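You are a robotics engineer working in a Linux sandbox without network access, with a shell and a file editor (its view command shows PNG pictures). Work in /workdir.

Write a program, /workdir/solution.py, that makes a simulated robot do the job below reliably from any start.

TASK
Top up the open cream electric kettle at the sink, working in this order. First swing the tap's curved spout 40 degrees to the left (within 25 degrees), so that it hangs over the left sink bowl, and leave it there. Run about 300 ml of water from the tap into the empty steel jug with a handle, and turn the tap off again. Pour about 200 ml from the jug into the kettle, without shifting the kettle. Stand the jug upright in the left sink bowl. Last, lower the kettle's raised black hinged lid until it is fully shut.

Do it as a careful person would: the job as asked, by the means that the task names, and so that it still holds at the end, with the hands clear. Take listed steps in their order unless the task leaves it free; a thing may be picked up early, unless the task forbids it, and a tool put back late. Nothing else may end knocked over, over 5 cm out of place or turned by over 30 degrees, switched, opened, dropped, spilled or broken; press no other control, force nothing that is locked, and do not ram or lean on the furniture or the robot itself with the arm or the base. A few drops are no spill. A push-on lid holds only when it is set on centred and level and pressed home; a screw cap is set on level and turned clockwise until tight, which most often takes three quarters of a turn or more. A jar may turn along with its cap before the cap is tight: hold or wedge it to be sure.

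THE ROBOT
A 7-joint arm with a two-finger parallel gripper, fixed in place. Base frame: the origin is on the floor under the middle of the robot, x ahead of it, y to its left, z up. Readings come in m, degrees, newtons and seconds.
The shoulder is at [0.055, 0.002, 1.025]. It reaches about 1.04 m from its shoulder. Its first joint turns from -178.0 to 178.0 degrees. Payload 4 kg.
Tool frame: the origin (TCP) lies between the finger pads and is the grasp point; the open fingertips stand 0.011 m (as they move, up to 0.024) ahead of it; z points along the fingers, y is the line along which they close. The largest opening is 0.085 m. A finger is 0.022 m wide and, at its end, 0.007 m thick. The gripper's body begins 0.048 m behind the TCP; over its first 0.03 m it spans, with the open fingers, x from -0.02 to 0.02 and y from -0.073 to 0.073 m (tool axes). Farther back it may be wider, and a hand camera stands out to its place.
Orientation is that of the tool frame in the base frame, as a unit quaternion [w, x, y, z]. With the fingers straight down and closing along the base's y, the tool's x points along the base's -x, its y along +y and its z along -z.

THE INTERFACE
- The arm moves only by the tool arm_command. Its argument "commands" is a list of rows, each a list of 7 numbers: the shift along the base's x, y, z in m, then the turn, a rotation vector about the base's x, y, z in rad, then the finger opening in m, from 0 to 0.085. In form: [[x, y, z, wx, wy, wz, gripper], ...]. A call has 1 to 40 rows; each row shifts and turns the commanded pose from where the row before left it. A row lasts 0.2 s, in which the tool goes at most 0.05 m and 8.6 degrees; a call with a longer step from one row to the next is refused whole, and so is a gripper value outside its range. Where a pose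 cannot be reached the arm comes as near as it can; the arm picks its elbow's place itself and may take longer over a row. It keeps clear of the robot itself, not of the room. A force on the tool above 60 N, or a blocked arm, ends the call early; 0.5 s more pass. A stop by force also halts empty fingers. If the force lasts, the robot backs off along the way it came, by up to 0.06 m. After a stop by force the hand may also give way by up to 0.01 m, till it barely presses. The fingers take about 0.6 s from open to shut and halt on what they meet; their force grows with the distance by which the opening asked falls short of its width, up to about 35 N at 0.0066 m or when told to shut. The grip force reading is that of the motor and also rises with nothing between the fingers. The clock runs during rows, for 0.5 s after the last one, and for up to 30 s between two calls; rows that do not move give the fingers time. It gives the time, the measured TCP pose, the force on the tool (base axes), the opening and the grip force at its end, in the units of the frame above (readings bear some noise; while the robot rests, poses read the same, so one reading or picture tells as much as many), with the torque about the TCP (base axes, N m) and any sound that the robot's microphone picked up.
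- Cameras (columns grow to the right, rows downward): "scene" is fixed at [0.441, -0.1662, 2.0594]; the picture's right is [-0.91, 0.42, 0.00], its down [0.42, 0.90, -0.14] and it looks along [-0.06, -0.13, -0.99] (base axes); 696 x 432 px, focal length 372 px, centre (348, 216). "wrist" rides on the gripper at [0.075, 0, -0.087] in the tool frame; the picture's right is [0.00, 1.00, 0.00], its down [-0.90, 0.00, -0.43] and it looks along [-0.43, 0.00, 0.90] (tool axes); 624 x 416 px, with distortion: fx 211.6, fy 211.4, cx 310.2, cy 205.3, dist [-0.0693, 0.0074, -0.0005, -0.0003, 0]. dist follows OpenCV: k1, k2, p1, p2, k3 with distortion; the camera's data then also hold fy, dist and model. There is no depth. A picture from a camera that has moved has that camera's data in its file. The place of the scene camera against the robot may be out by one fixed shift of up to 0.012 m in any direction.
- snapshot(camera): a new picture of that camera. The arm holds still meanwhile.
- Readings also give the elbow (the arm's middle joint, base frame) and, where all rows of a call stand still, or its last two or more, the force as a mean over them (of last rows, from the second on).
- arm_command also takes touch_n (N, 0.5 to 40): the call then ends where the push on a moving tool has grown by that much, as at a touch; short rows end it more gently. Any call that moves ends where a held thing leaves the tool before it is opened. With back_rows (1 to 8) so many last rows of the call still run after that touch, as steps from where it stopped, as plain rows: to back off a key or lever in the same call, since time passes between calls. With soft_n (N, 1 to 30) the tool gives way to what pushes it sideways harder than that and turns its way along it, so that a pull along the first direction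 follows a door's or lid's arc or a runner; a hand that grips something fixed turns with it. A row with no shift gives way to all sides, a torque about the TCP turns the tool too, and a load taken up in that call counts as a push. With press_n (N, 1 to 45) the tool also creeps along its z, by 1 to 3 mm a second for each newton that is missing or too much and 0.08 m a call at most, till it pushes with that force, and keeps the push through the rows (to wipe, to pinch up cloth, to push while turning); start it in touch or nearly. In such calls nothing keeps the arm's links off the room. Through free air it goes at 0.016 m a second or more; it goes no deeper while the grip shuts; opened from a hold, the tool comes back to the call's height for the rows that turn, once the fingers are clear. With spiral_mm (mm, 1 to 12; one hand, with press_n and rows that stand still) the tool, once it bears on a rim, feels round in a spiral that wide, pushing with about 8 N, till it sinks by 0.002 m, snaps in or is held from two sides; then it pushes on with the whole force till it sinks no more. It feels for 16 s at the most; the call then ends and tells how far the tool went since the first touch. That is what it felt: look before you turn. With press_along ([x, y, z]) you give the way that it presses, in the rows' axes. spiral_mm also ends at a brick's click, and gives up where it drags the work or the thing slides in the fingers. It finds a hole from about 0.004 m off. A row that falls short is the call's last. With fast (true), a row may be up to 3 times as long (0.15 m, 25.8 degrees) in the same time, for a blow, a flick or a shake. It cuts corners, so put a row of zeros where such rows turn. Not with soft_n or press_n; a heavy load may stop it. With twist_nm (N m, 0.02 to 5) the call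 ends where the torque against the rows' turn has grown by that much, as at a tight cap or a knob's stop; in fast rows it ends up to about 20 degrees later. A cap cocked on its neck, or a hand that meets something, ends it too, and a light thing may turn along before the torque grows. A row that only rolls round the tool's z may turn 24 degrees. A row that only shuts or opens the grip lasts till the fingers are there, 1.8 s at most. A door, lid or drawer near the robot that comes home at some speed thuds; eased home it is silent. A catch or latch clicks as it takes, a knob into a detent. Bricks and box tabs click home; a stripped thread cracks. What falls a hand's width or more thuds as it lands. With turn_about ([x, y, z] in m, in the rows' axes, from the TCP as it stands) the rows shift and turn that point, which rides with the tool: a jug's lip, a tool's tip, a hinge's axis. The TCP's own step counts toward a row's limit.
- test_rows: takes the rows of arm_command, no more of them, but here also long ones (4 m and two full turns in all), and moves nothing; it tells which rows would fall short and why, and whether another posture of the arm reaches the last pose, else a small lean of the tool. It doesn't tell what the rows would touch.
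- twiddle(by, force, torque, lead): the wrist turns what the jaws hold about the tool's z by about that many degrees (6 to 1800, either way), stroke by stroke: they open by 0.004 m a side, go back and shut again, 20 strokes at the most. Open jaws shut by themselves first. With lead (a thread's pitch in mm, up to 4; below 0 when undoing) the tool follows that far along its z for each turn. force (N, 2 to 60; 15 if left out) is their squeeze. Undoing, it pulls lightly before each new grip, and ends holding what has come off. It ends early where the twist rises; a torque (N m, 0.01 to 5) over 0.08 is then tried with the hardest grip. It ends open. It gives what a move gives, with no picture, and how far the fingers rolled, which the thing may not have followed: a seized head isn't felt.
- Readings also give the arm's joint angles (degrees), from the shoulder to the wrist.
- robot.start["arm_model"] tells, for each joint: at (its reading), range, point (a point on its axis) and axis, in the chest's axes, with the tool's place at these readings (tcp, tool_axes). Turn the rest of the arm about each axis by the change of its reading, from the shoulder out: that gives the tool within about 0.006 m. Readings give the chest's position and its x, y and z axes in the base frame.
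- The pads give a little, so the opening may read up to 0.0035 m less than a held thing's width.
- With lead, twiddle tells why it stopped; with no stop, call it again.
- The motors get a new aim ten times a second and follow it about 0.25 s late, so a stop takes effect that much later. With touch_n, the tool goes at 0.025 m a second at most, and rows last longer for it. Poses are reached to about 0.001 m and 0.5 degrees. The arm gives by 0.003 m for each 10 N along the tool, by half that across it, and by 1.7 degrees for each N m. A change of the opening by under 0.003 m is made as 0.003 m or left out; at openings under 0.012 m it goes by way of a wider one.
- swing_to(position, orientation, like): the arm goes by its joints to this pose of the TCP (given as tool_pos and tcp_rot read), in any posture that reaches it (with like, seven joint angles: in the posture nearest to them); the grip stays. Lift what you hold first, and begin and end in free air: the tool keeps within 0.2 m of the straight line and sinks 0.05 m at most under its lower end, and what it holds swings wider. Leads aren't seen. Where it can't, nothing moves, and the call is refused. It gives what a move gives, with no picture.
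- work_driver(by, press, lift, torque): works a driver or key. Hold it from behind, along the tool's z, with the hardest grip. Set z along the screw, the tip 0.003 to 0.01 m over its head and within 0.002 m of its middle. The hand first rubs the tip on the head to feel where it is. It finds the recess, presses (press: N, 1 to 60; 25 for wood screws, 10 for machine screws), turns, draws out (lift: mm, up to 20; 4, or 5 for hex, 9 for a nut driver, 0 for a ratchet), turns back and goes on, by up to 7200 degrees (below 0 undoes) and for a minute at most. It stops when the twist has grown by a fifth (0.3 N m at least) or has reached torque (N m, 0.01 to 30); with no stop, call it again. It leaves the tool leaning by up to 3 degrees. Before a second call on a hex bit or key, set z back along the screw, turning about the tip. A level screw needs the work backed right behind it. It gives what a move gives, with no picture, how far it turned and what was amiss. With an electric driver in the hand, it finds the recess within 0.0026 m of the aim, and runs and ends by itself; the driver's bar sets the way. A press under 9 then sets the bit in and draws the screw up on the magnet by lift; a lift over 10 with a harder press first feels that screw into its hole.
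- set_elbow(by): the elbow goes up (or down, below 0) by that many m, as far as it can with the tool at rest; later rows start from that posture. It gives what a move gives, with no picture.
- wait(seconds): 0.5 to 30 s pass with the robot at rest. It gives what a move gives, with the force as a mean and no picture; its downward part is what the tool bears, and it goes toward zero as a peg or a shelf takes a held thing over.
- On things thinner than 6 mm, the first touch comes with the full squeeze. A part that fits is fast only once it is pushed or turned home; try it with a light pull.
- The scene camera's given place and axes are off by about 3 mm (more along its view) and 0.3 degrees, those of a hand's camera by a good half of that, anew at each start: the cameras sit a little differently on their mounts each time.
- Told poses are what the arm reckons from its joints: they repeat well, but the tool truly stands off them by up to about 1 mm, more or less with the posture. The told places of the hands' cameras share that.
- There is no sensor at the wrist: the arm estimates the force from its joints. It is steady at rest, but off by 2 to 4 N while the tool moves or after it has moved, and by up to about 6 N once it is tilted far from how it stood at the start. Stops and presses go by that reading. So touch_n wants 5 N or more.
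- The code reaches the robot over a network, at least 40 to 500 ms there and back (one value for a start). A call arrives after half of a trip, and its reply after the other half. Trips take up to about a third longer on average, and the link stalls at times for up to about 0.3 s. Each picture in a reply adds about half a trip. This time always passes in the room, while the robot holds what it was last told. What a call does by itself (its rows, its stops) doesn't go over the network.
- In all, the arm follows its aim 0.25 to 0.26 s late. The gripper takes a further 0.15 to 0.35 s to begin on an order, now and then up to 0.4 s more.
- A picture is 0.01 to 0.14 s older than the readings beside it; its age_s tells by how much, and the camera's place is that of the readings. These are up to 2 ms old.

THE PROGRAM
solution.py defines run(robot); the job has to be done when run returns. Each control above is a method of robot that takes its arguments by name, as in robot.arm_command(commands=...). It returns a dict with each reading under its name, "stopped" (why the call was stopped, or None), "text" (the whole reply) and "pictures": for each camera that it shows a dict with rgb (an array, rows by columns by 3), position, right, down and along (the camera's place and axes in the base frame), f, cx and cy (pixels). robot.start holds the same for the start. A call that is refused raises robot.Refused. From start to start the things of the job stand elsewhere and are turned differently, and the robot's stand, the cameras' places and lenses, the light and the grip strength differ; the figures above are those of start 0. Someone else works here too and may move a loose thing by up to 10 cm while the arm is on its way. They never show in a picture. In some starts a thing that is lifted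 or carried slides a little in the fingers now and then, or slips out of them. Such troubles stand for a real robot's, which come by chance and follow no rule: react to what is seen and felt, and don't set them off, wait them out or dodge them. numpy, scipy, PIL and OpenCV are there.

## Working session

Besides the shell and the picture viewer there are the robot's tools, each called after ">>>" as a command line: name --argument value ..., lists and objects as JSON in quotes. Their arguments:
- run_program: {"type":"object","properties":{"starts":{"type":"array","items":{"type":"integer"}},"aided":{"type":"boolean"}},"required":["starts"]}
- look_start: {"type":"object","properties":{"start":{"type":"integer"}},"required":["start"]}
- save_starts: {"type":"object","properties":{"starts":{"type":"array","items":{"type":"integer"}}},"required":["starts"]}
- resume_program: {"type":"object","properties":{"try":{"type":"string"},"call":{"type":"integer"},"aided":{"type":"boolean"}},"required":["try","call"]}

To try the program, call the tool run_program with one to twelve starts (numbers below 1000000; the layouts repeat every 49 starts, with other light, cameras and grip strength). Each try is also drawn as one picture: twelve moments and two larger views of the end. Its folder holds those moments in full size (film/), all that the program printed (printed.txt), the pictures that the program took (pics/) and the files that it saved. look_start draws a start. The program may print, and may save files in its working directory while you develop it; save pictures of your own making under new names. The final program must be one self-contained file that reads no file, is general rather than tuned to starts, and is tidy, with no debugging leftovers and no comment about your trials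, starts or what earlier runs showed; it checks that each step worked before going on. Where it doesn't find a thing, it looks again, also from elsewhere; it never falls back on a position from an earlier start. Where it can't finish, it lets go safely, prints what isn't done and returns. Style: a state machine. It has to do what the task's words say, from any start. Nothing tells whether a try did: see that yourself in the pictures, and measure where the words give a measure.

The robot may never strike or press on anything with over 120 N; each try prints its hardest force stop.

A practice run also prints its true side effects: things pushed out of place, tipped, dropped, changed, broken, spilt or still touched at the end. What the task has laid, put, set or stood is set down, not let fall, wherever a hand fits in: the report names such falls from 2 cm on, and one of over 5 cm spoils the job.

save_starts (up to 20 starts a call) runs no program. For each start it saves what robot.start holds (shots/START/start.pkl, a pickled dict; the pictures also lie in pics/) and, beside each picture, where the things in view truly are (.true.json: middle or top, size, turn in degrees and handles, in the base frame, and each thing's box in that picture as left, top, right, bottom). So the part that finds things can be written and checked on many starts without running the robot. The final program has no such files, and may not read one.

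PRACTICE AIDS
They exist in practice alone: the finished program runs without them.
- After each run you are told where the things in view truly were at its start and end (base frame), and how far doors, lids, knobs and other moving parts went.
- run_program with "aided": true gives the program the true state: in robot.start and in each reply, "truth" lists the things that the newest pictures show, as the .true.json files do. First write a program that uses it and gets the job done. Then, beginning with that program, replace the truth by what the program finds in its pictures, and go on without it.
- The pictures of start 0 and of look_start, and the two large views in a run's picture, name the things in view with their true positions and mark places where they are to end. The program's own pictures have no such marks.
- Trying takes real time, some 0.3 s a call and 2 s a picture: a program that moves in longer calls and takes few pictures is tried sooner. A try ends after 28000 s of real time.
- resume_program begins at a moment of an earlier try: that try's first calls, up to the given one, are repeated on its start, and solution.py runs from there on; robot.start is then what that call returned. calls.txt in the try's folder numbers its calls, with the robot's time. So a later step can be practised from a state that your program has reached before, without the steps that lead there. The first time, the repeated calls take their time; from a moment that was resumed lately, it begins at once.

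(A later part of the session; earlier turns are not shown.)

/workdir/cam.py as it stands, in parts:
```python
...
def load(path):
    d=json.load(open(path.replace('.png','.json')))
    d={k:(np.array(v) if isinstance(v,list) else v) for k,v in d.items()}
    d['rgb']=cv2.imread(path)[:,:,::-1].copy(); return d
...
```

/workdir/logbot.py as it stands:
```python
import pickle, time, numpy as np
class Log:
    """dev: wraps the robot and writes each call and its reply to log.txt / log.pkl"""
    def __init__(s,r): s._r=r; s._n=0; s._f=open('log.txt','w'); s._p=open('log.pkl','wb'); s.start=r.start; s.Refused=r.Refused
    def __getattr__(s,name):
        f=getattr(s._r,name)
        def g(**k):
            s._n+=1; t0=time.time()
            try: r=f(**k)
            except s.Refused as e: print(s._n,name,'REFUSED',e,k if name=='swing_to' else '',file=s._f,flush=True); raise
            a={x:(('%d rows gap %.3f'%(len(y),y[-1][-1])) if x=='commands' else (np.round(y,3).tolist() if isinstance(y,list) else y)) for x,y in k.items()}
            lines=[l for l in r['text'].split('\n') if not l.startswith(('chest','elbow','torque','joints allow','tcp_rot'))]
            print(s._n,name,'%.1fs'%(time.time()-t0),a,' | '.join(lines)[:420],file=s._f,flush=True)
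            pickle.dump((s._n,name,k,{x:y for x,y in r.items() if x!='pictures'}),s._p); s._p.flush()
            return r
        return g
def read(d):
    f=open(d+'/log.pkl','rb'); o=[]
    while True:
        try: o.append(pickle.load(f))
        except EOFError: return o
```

>>> run_program --starts '[331,332,333,334,335,336,337,338,339,340,341,342]'

```text
start 331: the program ran to its end; ended at 372 s after 147 calls; force stops 0; side effects: none; picture: runs/030_start331/film.png
truly, at the start (base frame, m): tap spout middle [0.495, -0.62, 1.193], turned to 0.0 degrees (shut 0.0, open 75.0); steel jug middle [0.728, -0.127, 0.96], turned 100.0 degrees; kettle middle [0.123, -0.689, 0.743], turned -124.0 degrees; left sink bowl top [0.509, -0.346, 0.645], turned -135.0 degrees; kettle lid middle [0.111, -0.707, 0.901], turned to 81.8 degrees (shut 0.0, open 82.0)
truly, at the end (base frame, m): tap spout middle [0.556, -0.598, 1.193], turned to -39.8 degrees (shut 0.0, open 75.0); steel jug middle [0.523, -0.381, 0.695], turned 66.0 degrees; kettle middle [0.123, -0.689, 0.743], turned -124.0 degrees; left sink bowl top [0.509, -0.346, 0.645], turned -135.0 degrees; kettle lid middle [0.139, -0.666, 0.844], turned to -0.0 degrees (shut 0.0, open 82.0); kettle switch middle [0.03, -0.654, 0.667], turned to 0.0 degrees (shut 0.0, open 14.0); tap lever middle [0.511, -0.676, 0.967], turned to -0.0 degrees (shut 0.0, open 50.0); washing-up liquid bottle middle [0.478, -0.847, 1.01], turned -129.0 degrees; bottle cap middle [0.478, -0.847, 1.13], turned -129.0 degrees; spray head middle [0.561, -0.469, 1.056], turned to 9.9 degrees (shut 0.0, open 30.0)
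truly, parts that move: tap spout turns from 0 (shut) to 75 (open) degrees: 0 at the start, -39.8 to 0 on the way, -39.8 at the end; kettle lid turns from 0 (shut) to 82 (open) degrees: 81.8 at the start, -0 to 81.8 on the way, -0 at the end; spray head turns from 0 (shut) to 30 (open) degrees: 10 at the start, 9.9 to 10 on the way, 9.9 at the end; teal tongs arm turns from -3 (shut) to 4 (open) degrees: -3 at the start, -3 to -3 on the way, -3 at the end; tongs arm turns from 0 (shut) to 20 (open) degrees: -0 at the start, -0 to -0 on the way, -0 at the end; tap lever turns from 0 (shut) to 50 (open) degrees: 0 at the start, 0 to 15.8 on the way, -0 at the end; kettle switch turns from 0 (shut) to 14 (open) degrees: 0 at the start, 0 to 0 on the way, 0 at the end
Trying to carry the jug to the kettle: a move fell short (stopped in row 5: the held thing left the tool; the commanded pose is now the measured one).
Ran about 324 ml and poured about 188 ml.
The job is done.

start 332: the program ran to its end; ended at 509 s after 170 calls; force stops 0; side effects: none; picture: runs/030_start332/film.png
truly, at the start (base frame, m): tap spout middle [0.495, -0.549, 1.193], turned to 0.0 degrees (shut 0.0, open 75.0); steel jug middle [0.821, 0.038, 0.96], turned 164.0 degrees; kettle middle [0.088, -0.573, 0.743], turned 81.0 degrees; left sink bowl top [0.509, -0.276, 0.645], turned -135.0 degrees; kettle lid middle [0.091, -0.551, 0.901], turned to 82.0 degrees (shut 0.0, open 82.0)
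truly, at the end (base frame, m): tap spout middle [0.555, -0.528, 1.193], turned to -39.5 degrees (shut 0.0, open 75.0); steel jug middle [0.542, -0.306, 0.695], turned 144.0 degrees; kettle middle [0.088, -0.573, 0.743], turned 81.0 degrees; left sink bowl top [0.509, -0.276, 0.645], turned -135.0 degrees; kettle lid middle [0.083, -0.6, 0.844], turned to -0.0 degrees (shut 0.0, open 82.0)
truly, parts that move: tap spout turns from 0 (shut) to 75 (open) degrees: 0 at the start, -39.5 to 0.7 on the way, -39.5 at the end; kettle lid turns from 0 (shut) to 82 (open) degrees: 82 at the start, -0 to 82 on the way, -0 at the end; spray head turns from 0 (shut) to 30 (open) degrees: 10 at the start, 9.9 to 10 on the way, 9.9 at the end; tap lever turns from 0 (shut) to 50 (open) degrees: 0 at the start, 0 to 16.8 on the way, -0 at the end; teal tongs arm turns from -3 (shut) to 4 (open) degrees: -2.4 at the start, -2.4 to -2.4 on the way, -2.4 at the end; tongs arm turns from 0 (shut) to 20 (open) degrees: -0 at the start, -0 to -0 on the way, -0 at the end; kettle switch turns from 0 (shut) to 14 (open) degrees: 0 at the start, 0 to 0 on the way, 0 at the end
Trying to pick up the jug: a move fell short (stopped in row 5: the held thing left the tool; the commanded pose is now the measured one).
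Trying to look at the lid: the lid is still up.
Trying to look at the lid: the lid is still up.
Ran about 297 ml and poured about 190 ml.
The job is done.

start 333: the program ran to its end; ended at 346 s after 134 calls; force stops 0; side effects: none; picture: runs/030_start333/film.png
truly, at the start (base frame, m): tap spout middle [0.495, -0.549, 1.193], turned to 0.0 degrees (shut 0.0, open 75.0); steel jug middle [0.809, 0.015, 0.96], turned -179.0 degrees; kettle middle [0.172, -0.564, 0.743], turned 73.0 degrees; left sink bowl top [0.509, -0.276, 0.645], turned -135.0 degrees; kettle lid middle [0.178, -0.543, 0.901], turned to 81.8 degrees (shut 0.0, open 82.0)
truly, at the end (base frame, m): tap spout middle [0.556, -0.528, 1.193], turned to -40.2 degrees (shut 0.0, open 75.0); steel jug middle [0.544, -0.305, 0.695], turned 150.0 degrees; kettle middle [0.172, -0.564, 0.743], turned 73.0 degrees; left sink bowl top [0.509, -0.276, 0.645], turned -135.0 degrees; kettle lid middle [0.163, -0.591, 0.844], turned to -0.0 degrees (shut 0.0, open 82.0); tap lever middle [0.511, -0.606, 0.967], turned to -0.0 degrees (shut 0.0, open 50.0); kettle switch middle [0.271, -0.57, 0.667], turned to 0.0 degrees (shut 0.0, open 14.0); washing-up liquid bottle middle [0.528, -0.727, 1.01], turned -129.0 degrees; spray head middle [0.562, -0.398, 1.056], turned to 9.9 degrees (shut 0.0, open 30.0); bottle cap middle [0.528, -0.727, 1.13], turned -129.0 degrees
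truly, parts that move: tap spout turns from 0 (shut) to 75 (open) degrees: 0 at the start, -40.2 to 0 on the way, -40.2 at the end; kettle lid turns from 0 (shut) to 82 (open) degrees: 81.8 at the start, -0 to 81.8 on the way, -0 at the end; spray head turns from 0 (shut) to 30 (open) degrees: 10 at the start, 9.9 to 10 on the way, 9.9 at the end; tap lever turns from 0 (shut) to 50 (open) degrees: 0 at the start, 0 to 16.6 on the way, -0 at the end; teal tongs arm turns from -3 (shut) to 4 (open) degrees: -3 at the start, -3 to -3 on the way, -3 at the end; tongs arm turns from 0 (shut) to 20 (open) degrees: -0 at the start, -0 to -0 on the way, -0 at the end; kettle switch turns from 0 (shut) to 14 (open) degrees: 0 at the start, 0 to 0 on the way, 0 at the end
Trying to stand the jug in the left bowl: a move fell short (stopped in row 7: the held thing left the tool; the commanded pose is now the measured one).
Ran about 292 ml and poured about 186 ml.
The job is done.

start 334: the program ran to its end; ended at 367 s after 119 calls; force stops 0; side effects: none; picture: runs/030_start334/film.png
truly, at the start (base frame, m): tap spout middle [0.389, -0.584, 1.193], turned to 0.0 degrees (shut 0.0, open 75.0); steel jug middle [0.836, 0.035, 0.96], turned 166.0 degrees; kettle middle [0.149, -0.591, 0.743], turned -28.0 degrees; left sink bowl top [0.403, -0.311, 0.645], turned -135.0 degrees; kettle lid middle [0.168, -0.601, 0.901], turned to 81.8 degrees (shut 0.0, open 82.0)
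truly, at the end (base frame, m): tap spout middle [0.45, -0.563, 1.193], turned to -40.0 degrees (shut 0.0, open 75.0); steel jug middle [0.437, -0.341, 0.695], turned 161.0 degrees; kettle middle [0.149, -0.591, 0.743], turned -28.0 degrees; left sink bowl top [0.403, -0.311, 0.645], turned -135.0 degrees; kettle lid middle [0.124, -0.577, 0.844], turned to -0.0 degrees (shut 0.0, open 82.0); tap lever middle [0.405, -0.641, 0.967], turned to -0.0 degrees (shut 0.0, open 50.0); spray head middle [0.456, -0.433, 1.056], turned to 10.0 degrees (shut 0.0, open 30.0); washing-up liquid bottle middle [0.433, -0.751, 1.01], turned -129.0 degrees; kettle switch middle [0.125, -0.688, 0.667], turned to 0.0 degrees (shut 0.0, open 14.0); bottle cap middle [0.433, -0.751, 1.13], turned -129.0 degrees
truly, parts that move: tap spout turns from 0 (shut) to 75 (open) degrees: 0 at the start, -40 to 0.2 on the way, -40 at the end; kettle lid turns from 0 (shut) to 82 (open) degrees: 81.8 at the start, -0 to 81.8 on the way, -0 at the end; spray head turns from 0 (shut) to 30 (open) degrees: 10 at the start, 10 to 10 on the way, 10 at the end; tap lever turns from 0 (shut) to 50 (open) degrees: 0 at the start, 0 to 16.9 on the way, -0 at the end; teal tongs arm turns from -3 (shut) to 4 (open) degrees: -1.7 at the start, -1.7 to -1.7 on the way, -1.7 at the end; tongs arm turns from 0 (shut) to 20 (open) degrees: -0 at the start, -0 to -0 on the way, -0 at the end; kettle switch turns from 0 (shut) to 14 (open) degrees: 0 at the start, 0 to 0 on the way, 0 at the end
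Ran about 307 ml and poured about 193 ml.
The job is done.

start 335: the program ran to its end; ended at 353 s after 126 calls; force stops 0; side effects: none; picture: runs/030_start335/film.png
truly, at the start (base frame, m): tap spout middle [0.425, -0.549, 1.193], turned to 0.0 degrees (shut 0.0, open 75.0); steel jug middle [0.689, -0.07, 0.96], turned -140.0 degrees; kettle middle [0.142, -0.541, 0.743], turned -93.0 degrees; left sink bowl top [0.438, -0.276, 0.645], turned -135.0 degrees; kettle lid middle [0.141, -0.563, 0.901], turned to 81.8 degrees (shut 0.0, open 82.0)
truly, at the end (base frame, m): tap spout middle [0.485, -0.528, 1.193], turned to -39.7 degrees (shut 0.0, open 75.0); steel jug middle [0.451, -0.341, 0.695], turned 149.0 degrees; kettle middle [0.142, -0.541, 0.743], turned -93.0 degrees; left sink bowl top [0.438, -0.276, 0.645], turned -135.0 degrees; kettle lid middle [0.144, -0.513, 0.844], turned to -0.0 degrees (shut 0.0, open 82.0); tap lever middle [0.44, -0.606, 0.967], turned to -0.0 degrees (shut 0.0, open 50.0); spray head middle [0.49, -0.398, 1.056], turned to 10.0 degrees (shut 0.0, open 30.0); kettle switch middle [0.044, -0.56, 0.667], turned to 0.0 degrees (shut 0.0, open 14.0); washing-up liquid bottle middle [0.449, -0.735, 1.01], turned -129.0 degrees; bottle cap middle [0.449, -0.735, 1.13], turned -129.0 degrees
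truly, parts that move: tap spout turns from 0 (shut) to 75 (open) degrees: 0 at the start, -39.7 to 0.4 on the way, -39.7 at the end; kettle lid turns from 0 (shut) to 82 (open) degrees: 81.8 at the start, -0 to 81.8 on the way, -0 at the end; spray head turns from 0 (shut) to 30 (open) degrees: 10 at the start, 10 to 10 on the way, 10 at the end; tap lever turns from 0 (shut) to 50 (open) degrees: 0 at the start, 0 to 16.7 on the way, -0 at the end; teal tongs arm turns from -3 (shut) to 4 (open) degrees: -3 at the start, -3 to -3 on the way, -3 at the end; tongs arm turns from 0 (shut) to 20 (open) degrees: -0 at the start, -0 to -0 on the way, -0 at the end; kettle switch turns from 0 (shut) to 14 (open) degrees: 0 at the start, 0 to 0 on the way, 0 at the end
Trying to pick up the jug: the jug has moved.
Ran about 293 ml and poured about 198 ml.
The job is done.

start 336: the program ran to its end; ended at 343 s after 134 calls; force stops 0; side effects: none; picture: runs/030_start336/film.png
truly, at the start (base frame, m): tap spout middle [0.46, -0.584, 1.193], turned to 0.0 degrees (shut 0.0, open 75.0); steel jug middle [0.77, -0.024, 0.96], turned 32.0 degrees; kettle middle [0.099, -0.565, 0.743], turned -4.0 degrees; left sink bowl top [0.474, -0.311, 0.645], turned -135.0 degrees; kettle lid middle [0.122, -0.566, 0.901], turned to 82.0 degrees (shut 0.0, open 82.0)
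truly, at the end (base frame, m): tap spout middle [0.521, -0.563, 1.193], turned to -40.0 degrees (shut 0.0, open 75.0); steel jug middle [0.479, -0.328, 0.695], turned -6.0 degrees; kettle middle [0.099, -0.565, 0.743], turned -4.0 degrees; left sink bowl top [0.474, -0.311, 0.645], turned -135.0 degrees; kettle lid middle [0.071, -0.562, 0.844], turned to -0.0 degrees (shut 0.0, open 82.0); kettle switch middle [0.116, -0.663, 0.667], turned to 0.0 degrees (shut 0.0, open 14.0); tap lever middle [0.476, -0.641, 0.967], turned to -0.0 degrees (shut 0.0, open 50.0)
truly, parts that move: tap spout turns from 0 (shut) to 75 (open) degrees: 0 at the start, -40.1 to 0 on the way, -40 at the end; kettle lid turns from 0 (shut) to 82 (open) degrees: 82 at the start, -0 to 82 on the way, -0 at the end; spray head turns from 0 (shut) to 30 (open) degrees: 10 at the start, 9.9 to 10 on the way, 9.9 at the end; tap lever turns from 0 (shut) to 50 (open) degrees: 0 at the start, 0 to 16.4 on the way, -0 at the end; teal tongs arm turns from -3 (shut) to 4 (open) degrees: -3 at the start, -3 to -3 on the way, -3 at the end; tongs arm turns from 0 (shut) to 20 (open) degrees: -0 at the start, -0 to -0 on the way, -0 at the end; kettle switch turns from 0 (shut) to 14 (open) degrees: 0 at the start, 0 to 0 on the way, 0 at the end
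Trying to stand the jug in the left bowl: a move fell short (stopped in row 4: the held thing left the tool; the commanded pose is now the measured one).
Ran about 294 ml and poured about 209 ml.
The job is done.

start 337: the program ran to its end; ended at 318 s after 120 calls; force stops 0; side effects: none; picture: runs/030_start337/film.png
truly, at the start (base frame, m): tap spout middle [0.425, -0.62, 1.193], turned to 0.0 degrees (shut 0.0, open 75.0); steel jug middle [0.771, -0.055, 0.96], turned 38.0 degrees; kettle middle [0.171, -0.638, 0.743], turned 175.0 degrees; left sink bowl top [0.438, -0.346, 0.645], turned -135.0 degrees; kettle lid middle [0.149, -0.636, 0.901], turned to 81.8 degrees (shut 0.0, open 82.0)
truly, at the end (base frame, m): tap spout middle [0.485, -0.598, 1.193], turned to -39.7 degrees (shut 0.0, open 75.0); steel jug middle [0.427, -0.386, 0.695], turned -60.0 degrees; kettle middle [0.171, -0.638, 0.743], turned 175.0 degrees; left sink bowl top [0.438, -0.346, 0.645], turned -135.0 degrees; kettle lid middle [0.199, -0.641, 0.844], turned to -0.0 degrees (shut 0.0, open 82.0); tap lever middle [0.44, -0.676, 0.967], turned to -0.0 degrees (shut 0.0, open 50.0); spray head middle [0.49, -0.469, 1.056], turned to 9.9 degrees (shut 0.0, open 30.0); washing-up liquid bottle middle [0.468, -0.786, 1.01], turned -129.0 degrees; bottle cap middle [0.468, -0.786, 1.13], turned -129.0 degrees; kettle switch middle [0.156, -0.539, 0.667], turned to 0.0 degrees (shut 0.0, open 14.0)
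truly, parts that move: tap spout turns from 0 (shut) to 75 (open) degrees: 0 at the start, -39.7 to 0.4 on the way, -39.7 at the end; kettle lid turns from 0 (shut) to 82 (open) degrees: 81.8 at the start, -0 to 81.8 on the way, -0 at the end; spray head turns from 0 (shut) to 30 (open) degrees: 10 at the start, 9.9 to 10 on the way, 9.9 at the end; tap lever turns from 0 (shut) to 50 (open) degrees: 0 at the start, 0 to 16.8 on the way, -0 at the end; teal tongs arm turns from -3 (shut) to 4 (open) degrees: -1.9 at the start, -1.9 to -1.9 on the way, -1.9 at the end; tongs arm turns from 0 (shut) to 20 (open) degrees: -0 at the start, -0 to -0 on the way, -0 at the end; kettle switch turns from 0 (shut) to 14 (open) degrees: 0 at the start, 0 to 0 on the way, 0 at the end
Ran about 292 ml and poured about 195 ml.
The job is done.

start 338: the program ran to its end; ended at 307 s after 122 calls; force stops 0; side effects: none; picture: runs/030_start338/film.png
truly, at the start (base frame, m): tap spout middle [0.495, -0.62, 1.193], turned to 0.0 degrees (shut 0.0, open 75.0); steel jug middle [0.79, -0.083, 0.96], turned 62.0 degrees; kettle middle [0.223, -0.737, 0.743], turned -11.0 degrees; left sink bowl top [0.509, -0.346, 0.645], turned -135.0 degrees; kettle lid middle [0.245, -0.741, 0.901], turned to 81.8 degrees (shut 0.0, open 82.0)
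truly, at the end (base frame, m): tap spout middle [0.556, -0.598, 1.193], turned to -39.9 degrees (shut 0.0, open 75.0); steel jug middle [0.511, -0.367, 0.695], turned -14.0 degrees; kettle middle [0.223, -0.737, 0.743], turned -11.0 degrees; left sink bowl top [0.509, -0.346, 0.645], turned -135.0 degrees; kettle lid middle [0.196, -0.731, 0.844], turned to -0.0 degrees (shut 0.0, open 82.0); tap lever middle [0.511, -0.676, 0.967], turned to -0.0 degrees (shut 0.0, open 50.0); washing-up liquid bottle middle [0.532, -0.793, 1.01], turned -129.0 degrees; bottle cap middle [0.532, -0.793, 1.13], turned -129.0 degrees; kettle switch middle [0.227, -0.837, 0.667], turned to 0.0 degrees (shut 0.0, open 14.0); spray head middle [0.561, -0.469, 1.056], turned to 10.0 degrees (shut 0.0, open 30.0)
truly, parts that move: tap spout turns from 0 (shut) to 75 (open) degrees: 0 at the start, -39.9 to 0 on the way, -39.9 at the end; kettle lid turns from 0 (shut) to 82 (open) degrees: 81.8 at the start, -0 to 81.8 on the way, -0 at the end; spray head turns from 0 (shut) to 30 (open) degrees: 10 at the start, 10 to 10 on the way, 10 at the end; tap lever turns from 0 (shut) to 50 (open) degrees: 0 at the start, 0 to 16.3 on the way, -0 at the end; teal tongs arm turns from -3 (shut) to 4 (open) degrees: -3 at the start, -3 to -3 on the way, -3 at the end; tongs arm turns from 0 (shut) to 20 (open) degrees: -0 at the start, -0 to -0 on the way, -0 at the end; kettle switch turns from 0 (shut) to 14 (open) degrees: 0 at the start, 0 to 0 on the way, 0 at the end
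Ran about 291 ml and poured about 200 ml.
The job is done.

start 339: the program ran to its end; ended at 335 s after 125 calls; force stops 0; side effects: none; picture: runs/030_start339/film.png
truly, at the start (base frame, m): tap spout middle [0.531, -0.584, 1.193], turned to 0.0 degrees (shut 0.0, open 75.0); steel jug middle [0.768, -0.119, 0.96], turned 5.0 degrees; kettle middle [0.32, -0.703, 0.743], turned -131.0 degrees; left sink bowl top [0.544, -0.311, 0.645], turned -135.0 degrees; kettle lid middle [0.306, -0.72, 0.901], turned to 81.8 degrees (shut 0.0, open 82.0)
truly, at the end (base frame, m): tap spout middle [0.59, -0.563, 1.193], turned to -39.3 degrees (shut 0.0, open 75.0); steel jug middle [0.531, -0.36, 0.695], turned -39.0 degrees; kettle middle [0.32, -0.703, 0.743], turned -131.0 degrees; left sink bowl top [0.544, -0.311, 0.645], turned -135.0 degrees; kettle lid middle [0.338, -0.682, 0.844], turned to -0.0 degrees (shut 0.0, open 82.0); tap lever middle [0.546, -0.641, 0.967], turned to -0.0 degrees (shut 0.0, open 50.0); washing-up liquid bottle middle [0.564, -0.762, 1.01], turned -129.0 degrees; bottle cap middle [0.564, -0.762, 1.13], turned -129.0 degrees; spray head middle [0.594, -0.433, 1.056], turned to 9.9 degrees (shut 0.0, open 30.0); kettle switch middle [0.231, -0.659, 0.667], turned to 0.0 degrees (shut 0.0, open 14.0)
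truly, parts that move: tap spout turns from 0 (shut) to 75 (open) degrees: 0 at the start, -39.3 to 0.4 on the way, -39.3 at the end; kettle lid turns from 0 (shut) to 82 (open) degrees: 81.8 at the start, -0 to 81.8 on the way, -0 at the end; spray head turns from 0 (shut) to 30 (open) degrees: 10 at the start, 9.9 to 10 on the way, 9.9 at the end; tap lever turns from 0 (shut) to 50 (open) degrees: 0 at the start, 0 to 16.4 on the way, -0 at the end; teal tongs arm turns from -3 (shut) to 4 (open) degrees: -3 at the start, -3 to -3 on the way, -3 at the end; tongs arm turns from 0 (shut) to 20 (open) degrees: -0 at the start, -0 to -0 on the way, -0 at the end; kettle switch turns from 0 (shut) to 14 (open) degrees: 0 at the start, 0 to 0 on the way, 0 at the end
Ran about 289 ml and poured about 208 ml.
The job is done.

start 340: the program ran to its end; ended at 361 s after 117 calls; force stops 0; side effects: none; picture: runs/030_start340/film.png
truly, at the start (base frame, m): tap spout middle [0.46, -0.584, 1.193], turned to 0.0 degrees (shut 0.0, open 75.0); steel jug middle [0.738, -0.06, 0.96], turned 77.0 degrees; kettle middle [0.297, -0.666, 0.743], turned -125.0 degrees; left sink bowl top [0.474, -0.311, 0.645], turned -135.0 degrees; kettle lid middle [0.286, -0.685, 0.901], turned to 81.8 degrees (shut 0.0, open 82.0)
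truly, at the end (base frame, m): tap spout middle [0.52, -0.563, 1.193], turned to -39.7 degrees (shut 0.0, open 75.0); steel jug middle [0.453, -0.364, 0.695], turned -7.0 degrees; kettle middle [0.297, -0.666, 0.743], turned -125.0 degrees; left sink bowl top [0.474, -0.311, 0.645], turned -135.0 degrees; kettle lid middle [0.314, -0.644, 0.844], turned to -0.0 degrees (shut 0.0, open 82.0); tap lever middle [0.476, -0.641, 0.967], turned to -0.0 degrees (shut 0.0, open 50.0); washing-up liquid bottle middle [0.448, -0.807, 1.01], turned -129.0 degrees; spray head middle [0.525, -0.433, 1.056], turned to 9.9 degrees (shut 0.0, open 30.0); bottle cap middle [0.448, -0.807, 1.13], turned -129.0 degrees; kettle switch middle [0.204, -0.631, 0.667], turned to 0.0 degrees (shut 0.0, open 14.0)
truly, parts that move: tap spout turns from 0 (shut) to 75 (open) degrees: 0 at the start, -39.7 to 0.4 on the way, -39.7 at the end; kettle lid turns from 0 (shut) to 82 (open) degrees: 81.8 at the start, -0 to 81.8 on the way, -0 at the end; spray head turns from 0 (shut) to 30 (open) degrees: 10 at the start, 9.9 to 10 on the way, 9.9 at the end; teal tongs arm turns from -3 (shut) to 4 (open) degrees: -3 at the start, -3 to -3 on the way, -3 at the end; tongs arm turns from 0 (shut) to 20 (open) degrees: -0 at the start, -0 to -0 on the way, -0 at the end; tap lever turns from 0 (shut) to 50 (open) degrees: 0 at the start, 0 to 16.5 on the way, -0 at the end; kettle switch turns from 0 (shut) to 14 (open) degrees: 0 at the start, 0 to 0 on the way, 0 at the end
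Ran about 308 ml and poured about 188 ml.
The job is done.

start 341: the program ran to its end; ended at 463 s after 186 calls; force stops 0; side effects: none; picture: runs/030_start341/film.png
truly, at the start (base frame, m): tap spout middle [0.531, -0.584, 1.193], turned to 0.0 degrees (shut 0.0, open 75.0); steel jug middle [0.816, -0.066, 0.96], turned -48.0 degrees; kettle middle [0.238, -0.649, 0.743], turned 120.0 degrees; left sink bowl top [0.544, -0.311, 0.645], turned -135.0 degrees; kettle lid middle [0.226, -0.63, 0.901], turned to 81.8 degrees (shut 0.0, open 82.0)
truly, at the end (base frame, m): tap spout middle [0.591, -0.563, 1.193], turned to -39.5 degrees (shut 0.0, open 75.0); steel jug middle [0.551, -0.318, 0.695], turned -59.0 degrees; kettle middle [0.238, -0.649, 0.743], turned 120.0 degrees; left sink bowl top [0.544, -0.311, 0.645], turned -135.0 degrees; kettle lid middle [0.251, -0.673, 0.844], turned to -0.0 degrees (shut 0.0, open 82.0); tap lever middle [0.546, -0.641, 0.967], turned to -0.0 degrees (shut 0.0, open 50.0); washing-up liquid bottle middle [0.511, -0.814, 1.01], turned -129.0 degrees; bottle cap middle [0.511, -0.814, 1.13], turned -129.0 degrees; kettle switch middle [0.31, -0.58, 0.667], turned to 0.0 degrees (shut 0.0, open 14.0); spray head middle [0.595, -0.433, 1.056], turned to 9.9 degrees (shut 0.0, open 30.0)
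truly, parts that move: tap spout turns from 0 (shut) to 75 (open) degrees: 0 at the start, -39.5 to 0.2 on the way, -39.5 at the end; kettle lid turns from 0 (shut) to 82 (open) degrees: 81.8 at the start, -0 to 81.8 on the way, -0 at the end; spray head turns from 0 (shut) to 30 (open) degrees: 10 at the start, 9.9 to 10 on the way, 9.9 at the end; teal tongs arm turns from -3 (shut) to 4 (open) degrees: -3 at the start, -3 to -3 on the way, -3 at the end; tongs arm turns from 0 (shut) to 20 (open) degrees: -0 at the start, -0 to -0 on the way, -0 at the end; tap lever turns from 0 (shut) to 50 (open) degrees: 0 at the start, 0 to 16.4 on the way, -0 at the end; kettle switch turns from 0 (shut) to 14 (open) degrees: 0 at the start, 0 to 0 on the way, 0 at the end
Trying to carry the jug to the kettle: a move fell short (stopped in row 7: the held thing left the tool; the commanded pose is now the measured one).
Ran about 303 ml and poured about 191 ml.
The job is done.

start 342: the program ran to its end; ended at 379 s after 141 calls; force stops 0; side effects: none; picture: runs/030_start342/film.png
truly, at the start (base frame, m): tap spout middle [0.495, -0.549, 1.193], turned to 0.0 degrees (shut 0.0, open 75.0); steel jug middle [0.835, 0.042, 0.96], turned 93.0 degrees; kettle middle [0.198, -0.584, 0.743], turned 158.0 degrees; left sink bowl top [0.509, -0.276, 0.645], turned -135.0 degrees; kettle lid middle [0.178, -0.576, 0.901], turned to 81.8 degrees (shut 0.0, open 82.0)
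truly, at the end (base frame, m): tap spout middle [0.557, -0.528, 1.193], turned to -40.3 degrees (shut 0.0, open 75.0); steel jug middle [0.495, -0.338, 0.695], turned 30.0 degrees; kettle middle [0.198, -0.584, 0.743], turned 158.0 degrees; left sink bowl top [0.509, -0.276, 0.645], turned -135.0 degrees; kettle lid middle [0.224, -0.595, 0.844], turned to -0.0 degrees (shut 0.0, open 82.0); tap lever middle [0.511, -0.606, 0.967], turned to -0.0 degrees (shut 0.0, open 50.0); kettle switch middle [0.213, -0.486, 0.667], turned to 0.0 degrees (shut 0.0, open 14.0); washing-up liquid bottle middle [0.537, -0.718, 1.01], turned -129.0 degrees; spray head middle [0.563, -0.398, 1.056], turned to 10.1 degrees (shut 0.0, open 30.0); bottle cap middle [0.537, -0.718, 1.13], turned -129.0 degrees
truly, parts that move: tap spout turns from 0 (shut) to 75 (open) degrees: 0 at the start, -40.4 to 0 on the way, -40.3 at the end; kettle lid turns from 0 (shut) to 82 (open) degrees: 81.8 at the start, -0 to 81.8 on the way, -0 at the end; teal tongs arm turns from -3 (shut) to 4 (open) degrees: -3 at the start, -3 to -3 on the way, -3 at the end; tongs arm turns from 0 (shut) to 20 (open) degrees: -0 at the start, -0 to -0 on the way, -0 at the end; spray head turns from 0 (shut) to 30 (open) degrees: 10 at the start, 10 to 10.1 on the way, 10.1 at the end; tap lever turns from 0 (shut) to 50 (open) degrees: 0 at the start, 0 to 16.1 on the way, -0 at the end; kettle switch turns from 0 (shut) to 14 (open) degrees: 0 at the start, 0 to 0 on the way, 0 at the end
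Trying to pick up the jug: the jug has moved.
Ran about 303 ml and poured about 203 ml.
The job is done.
```

```bash
cd /workdir && ls runs/030_start331 runs/030_start331/pics | head -80; grep -n -i -B3 -A6 "left the tool" runs/030_start331/calls.txt | cut -c1-260 | head -40; head -5 runs/030_start331/calls.txt | cut -c1-300
```

```text
runs/030_start331:
calls.txt
film
film.png
pics
printed.txt
solution.py

runs/030_start331/pics:
000_scene.json
000_scene.png
000_wrist.json
000_wrist.png
001_scene.json
001_scene.png
005_wrist.json
005_wrist.png
009_wrist.json
009_wrist.png
025_wrist.json
025_wrist.png
029_wrist.json
029_wrist.png
034_wrist.json
034_wrist.png
037_wrist.json
037_wrist.png
040_wrist.json
040_wrist.png
046_wrist.json
046_wrist.png
058_scene.json
058_scene.png
072_wrist.json
072_wrist.png
077_wrist.json
077_wrist.png
086_scene.json
086_scene.png
098_wrist.json
098_wrist.png
102_wrist.json
102_wrist.png
109_wrist.json
109_wrist.png
114_wrist.json
114_wrist.png
122_wrist.json
122_wrist.png
124_wrist.json
124_wrist.png
129_wrist.json
129_wrist.png
132_wrist.json
132_wrist.png
138_wrist.json
138_wrist.png
143_wrist.json
143_wrist.png
145_wrist.json
145_wrist.png
148_wrist.json
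148_wrist.png
150_wrist.json
150_wrist.png
152_wrist.json
152_wrist.png
157_wrist.json
157_wrist.png
161_wrist.json
161_wrist.png
167_wrist.json
167_wrist.png
172_wrist.json
172_wrist.png
175_wrist.json
175_wrist.png
183_wrist.json
183_wrist.png
1 0.1 s snapshot
2 3.9 s swing_to
3 8.3 s swing_to
4 8.4 s snapshot
5 15.6 s swing_to
```

View /workdir/runs/030_start331/film.png

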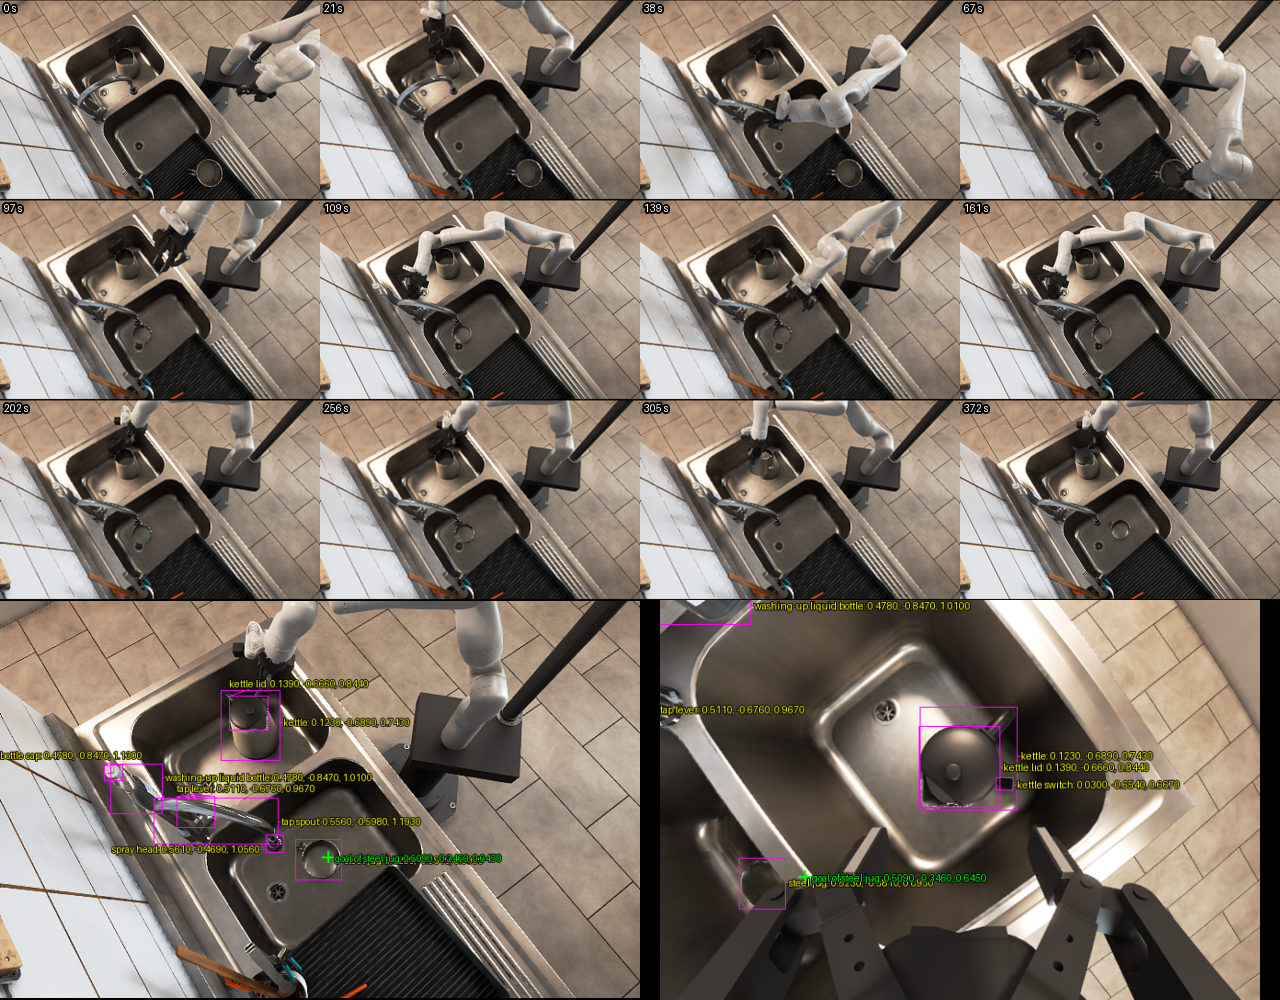

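```bash
cd /workdir && cat mont.py | head -30; for s in 331 332 333 336 341; do echo == $s; grep -n -v "s \(snapshot\|swing_to\|arm_command\|wait\)$" runs/030_start$s/calls.txt | head; ls runs/030_start$s/pics/*.png | xargs -n1 basename | tr '\n' ' '; echo; done; sed -n 75,100p runs/030_start331/calls.txt
```

```text
import sys,cv2,numpy as np
out=sys.argv[1]; cols=int(sys.argv[2]); sc=float(sys.argv[3]); fs=sys.argv[4:]
ims=[cv2.imread(f) for f in fs]
h=max(i.shape[0] for i in ims); w=max(i.shape[1] for i in ims)
H,W=int(h*sc),int(w*sc)
rows=(len(ims)+cols-1)//cols
M=np.zeros((rows*H,cols*W,3),np.uint8)
for k,(i,f) in enumerate(zip(ims,fs)):
    i=cv2.resize(i,None,fx=sc,fy=sc,interpolation=cv2.INTER_AREA if sc<1 else cv2.INTER_CUBIC)[:H,:W]
    lab=f.replace('shots/','').replace('runs/','').replace('/pics','').replace('.png','')[-32:]
    cv2.putText(i,lab,(3,13),0,0.45,(0,255,255),1)
    M[(k//cols)*H:(k//cols)*H+i.shape[0],(k%cols)*W:(k%cols)*W+i.shape[1]]=i
cv2.imwrite(out,M)
== 331
000_scene.png 000_wrist.png 001_scene.png 005_wrist.png 009_wrist.png 025_wrist.png 029_wrist.png 034_wrist.png 037_wrist.png 040_wrist.png 046_wrist.png 058_scene.png 072_wrist.png 077_wrist.png 086_scene.png 098_wrist.png 102_wrist.png 109_wrist.png 114_wrist.png 122_wrist.png 124_wrist.png 129_wrist.png 132_wrist.png 138_wrist.png 143_wrist.png 145_wrist.png 148_wrist.png 150_wrist.png 152_wrist.png 157_wrist.png 161_wrist.png 167_wrist.png 172_wrist.png 175_wrist.png 183_wrist.png 
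== 332
000_scene.png 000_wrist.png 001_scene.png 006_wrist.png 011_wrist.png 026_wrist.png 030_wrist.png 035_wrist.png 043_wrist.png 046_wrist.png 050_wrist.png 055_wrist.png 058_wrist.png 061_wrist.png 067_wrist.png 078_scene.png 090_wrist.png 101_scene.png 113_wrist.png 116_wrist.png 122_wrist.png 127_wrist.png 129_wrist.png 132_wrist.png 134_wrist.png 136_wrist.png 141_wrist.png 146_wrist.png 151_wrist.png 157_wrist.png 160_wrist.png 168_wrist.png 173_wrist.png 176_wrist.png 179_wrist.png 187_wrist.png 192_wrist.png 197_wrist.png 200_wrist.png 208_wrist.png 
== 333
000_scene.png 000_wrist.png 001_scene.png 004_wrist.png 008_wrist.png 024_wrist.png 028_wrist.png 033_wrist.png 036_wrist.png 043_wrist.png 046_wrist.png 050_wrist.png 055_wrist.png 058_wrist.png 061_wrist.png 067_wrist.png 078_scene.png 090_wrist.png 101_scene.png 112_wrist.png 116_wrist.png 122_wrist.png 127_wrist.png 129_wrist.png 132_wrist.png 134_wrist.png 136_wrist.png 141_wrist.png 146_wrist.png 151_wrist.png 156_wrist.png 159_wrist.png 167_wrist.png 
== 336
000_scene.png 000_wrist.png 001_scene.png 005_wrist.png 009_wrist.png 025_wrist.png 029_wrist.png 034_wrist.png 037_wrist.png 044_wrist.png 047_wrist.png 051_wrist.png 056_wrist.png 058_wrist.png 062_wrist.png 068_wrist.png 079_scene.png 091_wrist.png 101_scene.png 113_wrist.png 116_wrist.png 122_wrist.png 127_wrist.png 129_wrist.png 132_wrist.png 134_wrist.png 136_wrist.png 141_wrist.png 145_wrist.png 150_wrist.png 155_wrist.png 158_wrist.png 167_wrist.png 
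== 341
000_scene.png 000_wrist.png 001_scene.png 005_wrist.png 009_wrist.png 024_wrist.png 028_wrist.png 033_wrist.png 036_wrist.png 039_wrist.png 045_wrist.png 056_scene.png 071_wrist.png 083_scene.png 096_wrist.png 100_wrist.png 107_wrist.png 112_wrist.png 121_wrist.png 123_wrist.png 129_wrist.png 131_wrist.png 138_wrist.png 143_wrist.png 145_wrist.png 151_wrist.png 161_scene.png 172_wrist.png 175_wrist.png 181_wrist.png 186_wrist.png 188_wrist.png 190_wrist.png 193_wrist.png 195_wrist.png 199_wrist.png 203_wrist.png 208_wrist.png 213_wrist.png 216_wrist.png 224_wrist.png 
75 188.3 s arm_command
76 191.5 s swing_to
77 191.7 s snapshot
78 199.6 s arm_command
79 201.7 s arm_command
80 205.6 s swing_to
81 206.6 s swing_to
82 209.4 s arm_command
83 209.5 s snapshot
84 214.0 s arm_command
85 215.8 s arm_command
86 217.6 s arm_command
87 217.8 s snapshot
88 220.0 s arm_command
89 221.6 s arm_command
90 223.4 s arm_command
91 226.6 s arm_command
92 228.4 s arm_command
93 230.8 s swing_to
94 230.9 s snapshot
95 233.2 s swing_to
96 233.3 s snapshot
97 236.5 s arm_command
98 238.4 s swing_to
99 241.4 s arm_command
100 241.5 s snapshot
```

```bash
cd /workdir && P=runs/030_start331/pics; python3 mont.py v/a.png 3 0.7 $P/109_wrist.png $P/114_wrist.png $P/122_wrist.png $P/124_wrist.png $P/129_wrist.png $P/132_wrist.png $P/138_wrist.png $P/143_wrist.png $P/161_wrist.png; P=runs/030_start332/pics; python3 mont.py v/b.png 3 0.7 $P/157_wrist.png $P/160_wrist.png $P/168_wrist.png $P/173_wrist.png $P/176_wrist.png $P/179_wrist.png $P/187_wrist.png $P/197_wrist.png $P/208_wrist.png
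```

```text
(no output)
```

View /workdir/v/a.png

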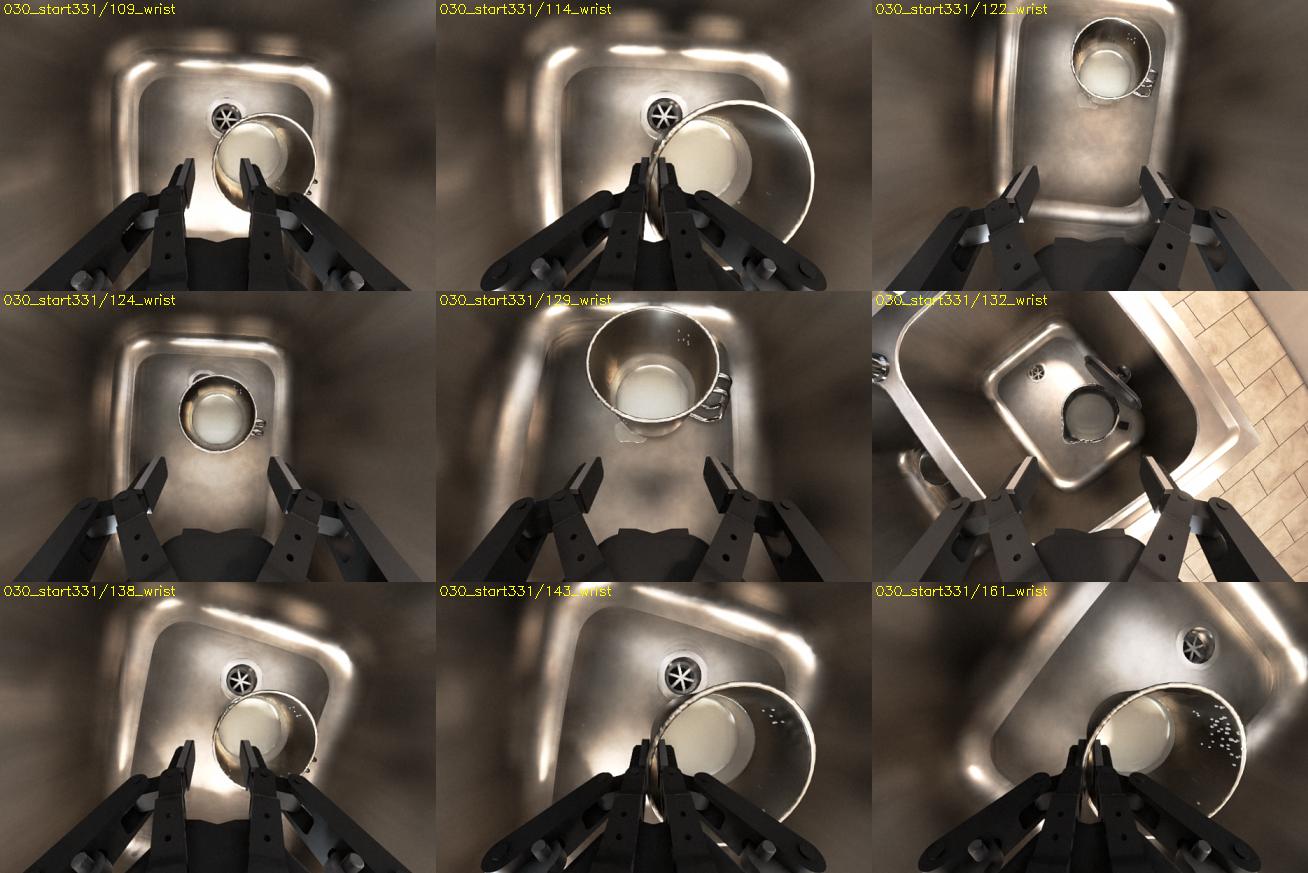

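View /workdir/v/b.png

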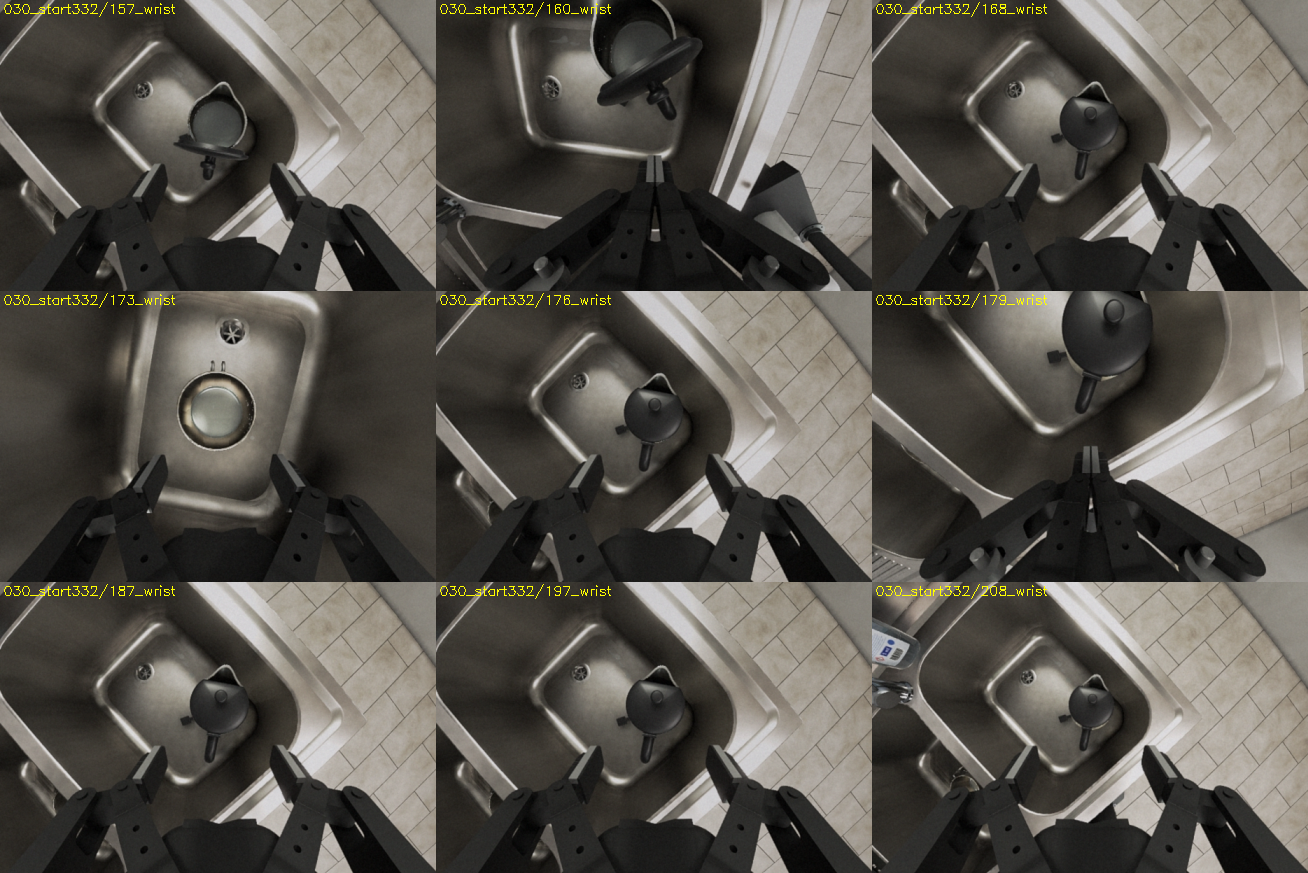

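```bash
cd /workdir && R=runs/030_start; python3 mont.py v/a.png 4 0.55 ${R}332/pics/030_wrist.png ${R}332/pics/035_wrist.png ${R}332/pics/043_wrist.png ${R}332/pics/046_wrist.png ${R}333/pics/033_wrist.png ${R}333/pics/036_wrist.png ${R}333/pics/043_wrist.png ${R}333/pics/046_wrist.png ${R}336/pics/034_wrist.png ${R}336/pics/037_wrist.png ${R}336/pics/044_wrist.png ${R}336/pics/047_wrist.png ${R}341/pics/112_wrist.png ${R}341/pics/121_wrist.png ${R}341/pics/129_wrist.png ${R}341/pics/131_wrist.png; python3 - <<'E'
import json,numpy as np
for s,n in ((331,'114'),(332,'035'),(333,'036'),(336,'037'),(341,'112')):
    d=json.load(open(f'/workdir/runs/030_start{s}/pics/{n}_wrist.json'))
    al,dn=np.array(d['along']),np.array(d['down'])
    z=0.9026*al-0.4305*dn
    print(s,'lean',np.degrees(np.arccos(-z[2])).round(1),d['position'])
print(d.keys())
E
cat dev_solution.py; cat devrun.py | head -60
```

```text
331 lean 20.0 [0.6441, -0.4574, 0.8591]
332 lean 17.8 [0.8175, 0.1069, 1.1231]
333 lean 17.9 [0.8212, 0.0774, 1.1943]
336 lean 18.1 [0.8196, 0.0464, 1.1961]
341 lean 17.1 [0.6746, -0.4716, 0.8579]
dict_keys(['position', 'right', 'down', 'along', 'f', 'cx', 'cy', 'fy', 'dist', 'model', 'age_s'])
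import sys; sys.path.insert(0,'/workdir')
from devrun import run
import sys; sys.path.insert(0,'/workdir')
import pickle, numpy as np, importlib.util, shutil, time
shutil.copy('/workdir/sol_run.py','sol_used.py')
spec=importlib.util.spec_from_file_location('sol','/workdir/sol_run.py'); sol=importlib.util.module_from_spec(spec); sys.modules['sol']=sol; spec.loader.exec_module(sol)
from sol import *
from logbot import Log
from mock import T
np.set_printoptions(precision=3,suppress=True,linewidth=200)
F=open('dbg.txt','w')
def debug(*a): print('   ',*[x if isinstance(x,str) else np.round(x,3) for x in a],file=F,flush=True)
sol.debug=debug
class Dev(sol.Job):
    n=0
    def __init__(s,robot):
        super().__init__(robot); s.known={t['name']:t for t in robot.start.get('truth',[])}
    def view(s,camera='wrist'):
        r=s.robot.snapshot(camera=camera); pic=r['pictures'][camera]; s.known.update({t['name']:t for t in r.get('truth',[])})
        f=sys._getframe(1); names=[]
        while f and f.f_code.co_name!='run': names.append(f.f_code.co_name); f=f.f_back
        tag='.'.join(n for n in names[::-1] if n!='g'); s.n+=1
        mis=s.misfit if camera=='wrist' and s.misfit is not None else np.zeros(3)
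        pickle.dump(dict(pic=dict(pic),balls=s.arm.balls(),tool=s.arm.tool,grip=s.arm.grip,truth=r.get('truth'),known=dict(s.known),tag=tag,cam=camera,sink=s.room.sink,jug=s.room.jug,kettle=s.room.kettle,time=s.arm.reading['time'],misfit=mis,in_jug=s.in_jug),open('view_%02d.pkl'%s.n,'wb'))
        t=T(list(s.known.values())); o=''
        for k,x in (('sink',s.room.sink),('jug',s.room.jug if s.arm.grip is None else s.arm.tool@s.arm.grip),('kettle',s.room.kettle)):
            if x is not None and k in t: e=inverse(t[k])@x; o+=' %s %s'%(k,np.append(place(e)*1e3,yaw_of(e)/DEG).round(0))
        print('view',s.n,'call',s.robot._n,'t=%.0f'%s.arm.reading['time'],'w=%.4f'%s.arm.width,tag,camera,o,file=F,flush=True)
        return View(pic,mis).blank_out(s.arm.balls())
    def find_kettle(s):
        super().find_kettle()
        import os
        if os.path.exists('/workdir/LEVELS'): s.levels()
    def levels(s):
        k=s.room.kettle
        for a in (-45,0,45):
            az=yaw_of(k)+a*DEG
            if abs(wrap(az-outward(s.arm,place(k))))>100*DEG: az=outward(s.arm,place(k))+(a*1.5)*DEG
            try: s.look_at(place(k),0.19,24*DEG,20*DEG,wrap(az-outward(s.arm,place(k))))
            except s.troubles as e: print('levels',e,file=F)
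for st in State:
    if st is not State.DONE:
        def mk(name):
            def g(s):
                print('==',name,'call',s.robot._n,'t=%.0f'%s.arm.reading['time'],'in_jug %.0f poured %.0f flow %.1f swing %.1f'%(s.in_jug,s.poured,s.flow,s.room.swing/DEG),file=F,flush=True)
                try: return getattr(sol.Job,name)(s)
                except Exception as e: print('!!',repr(e),file=F,flush=True); raise
            return g
        setattr(Dev,st.name.lower(),mk(st.name.lower()))
def run(robot): Dev(Log(robot)).run()
```

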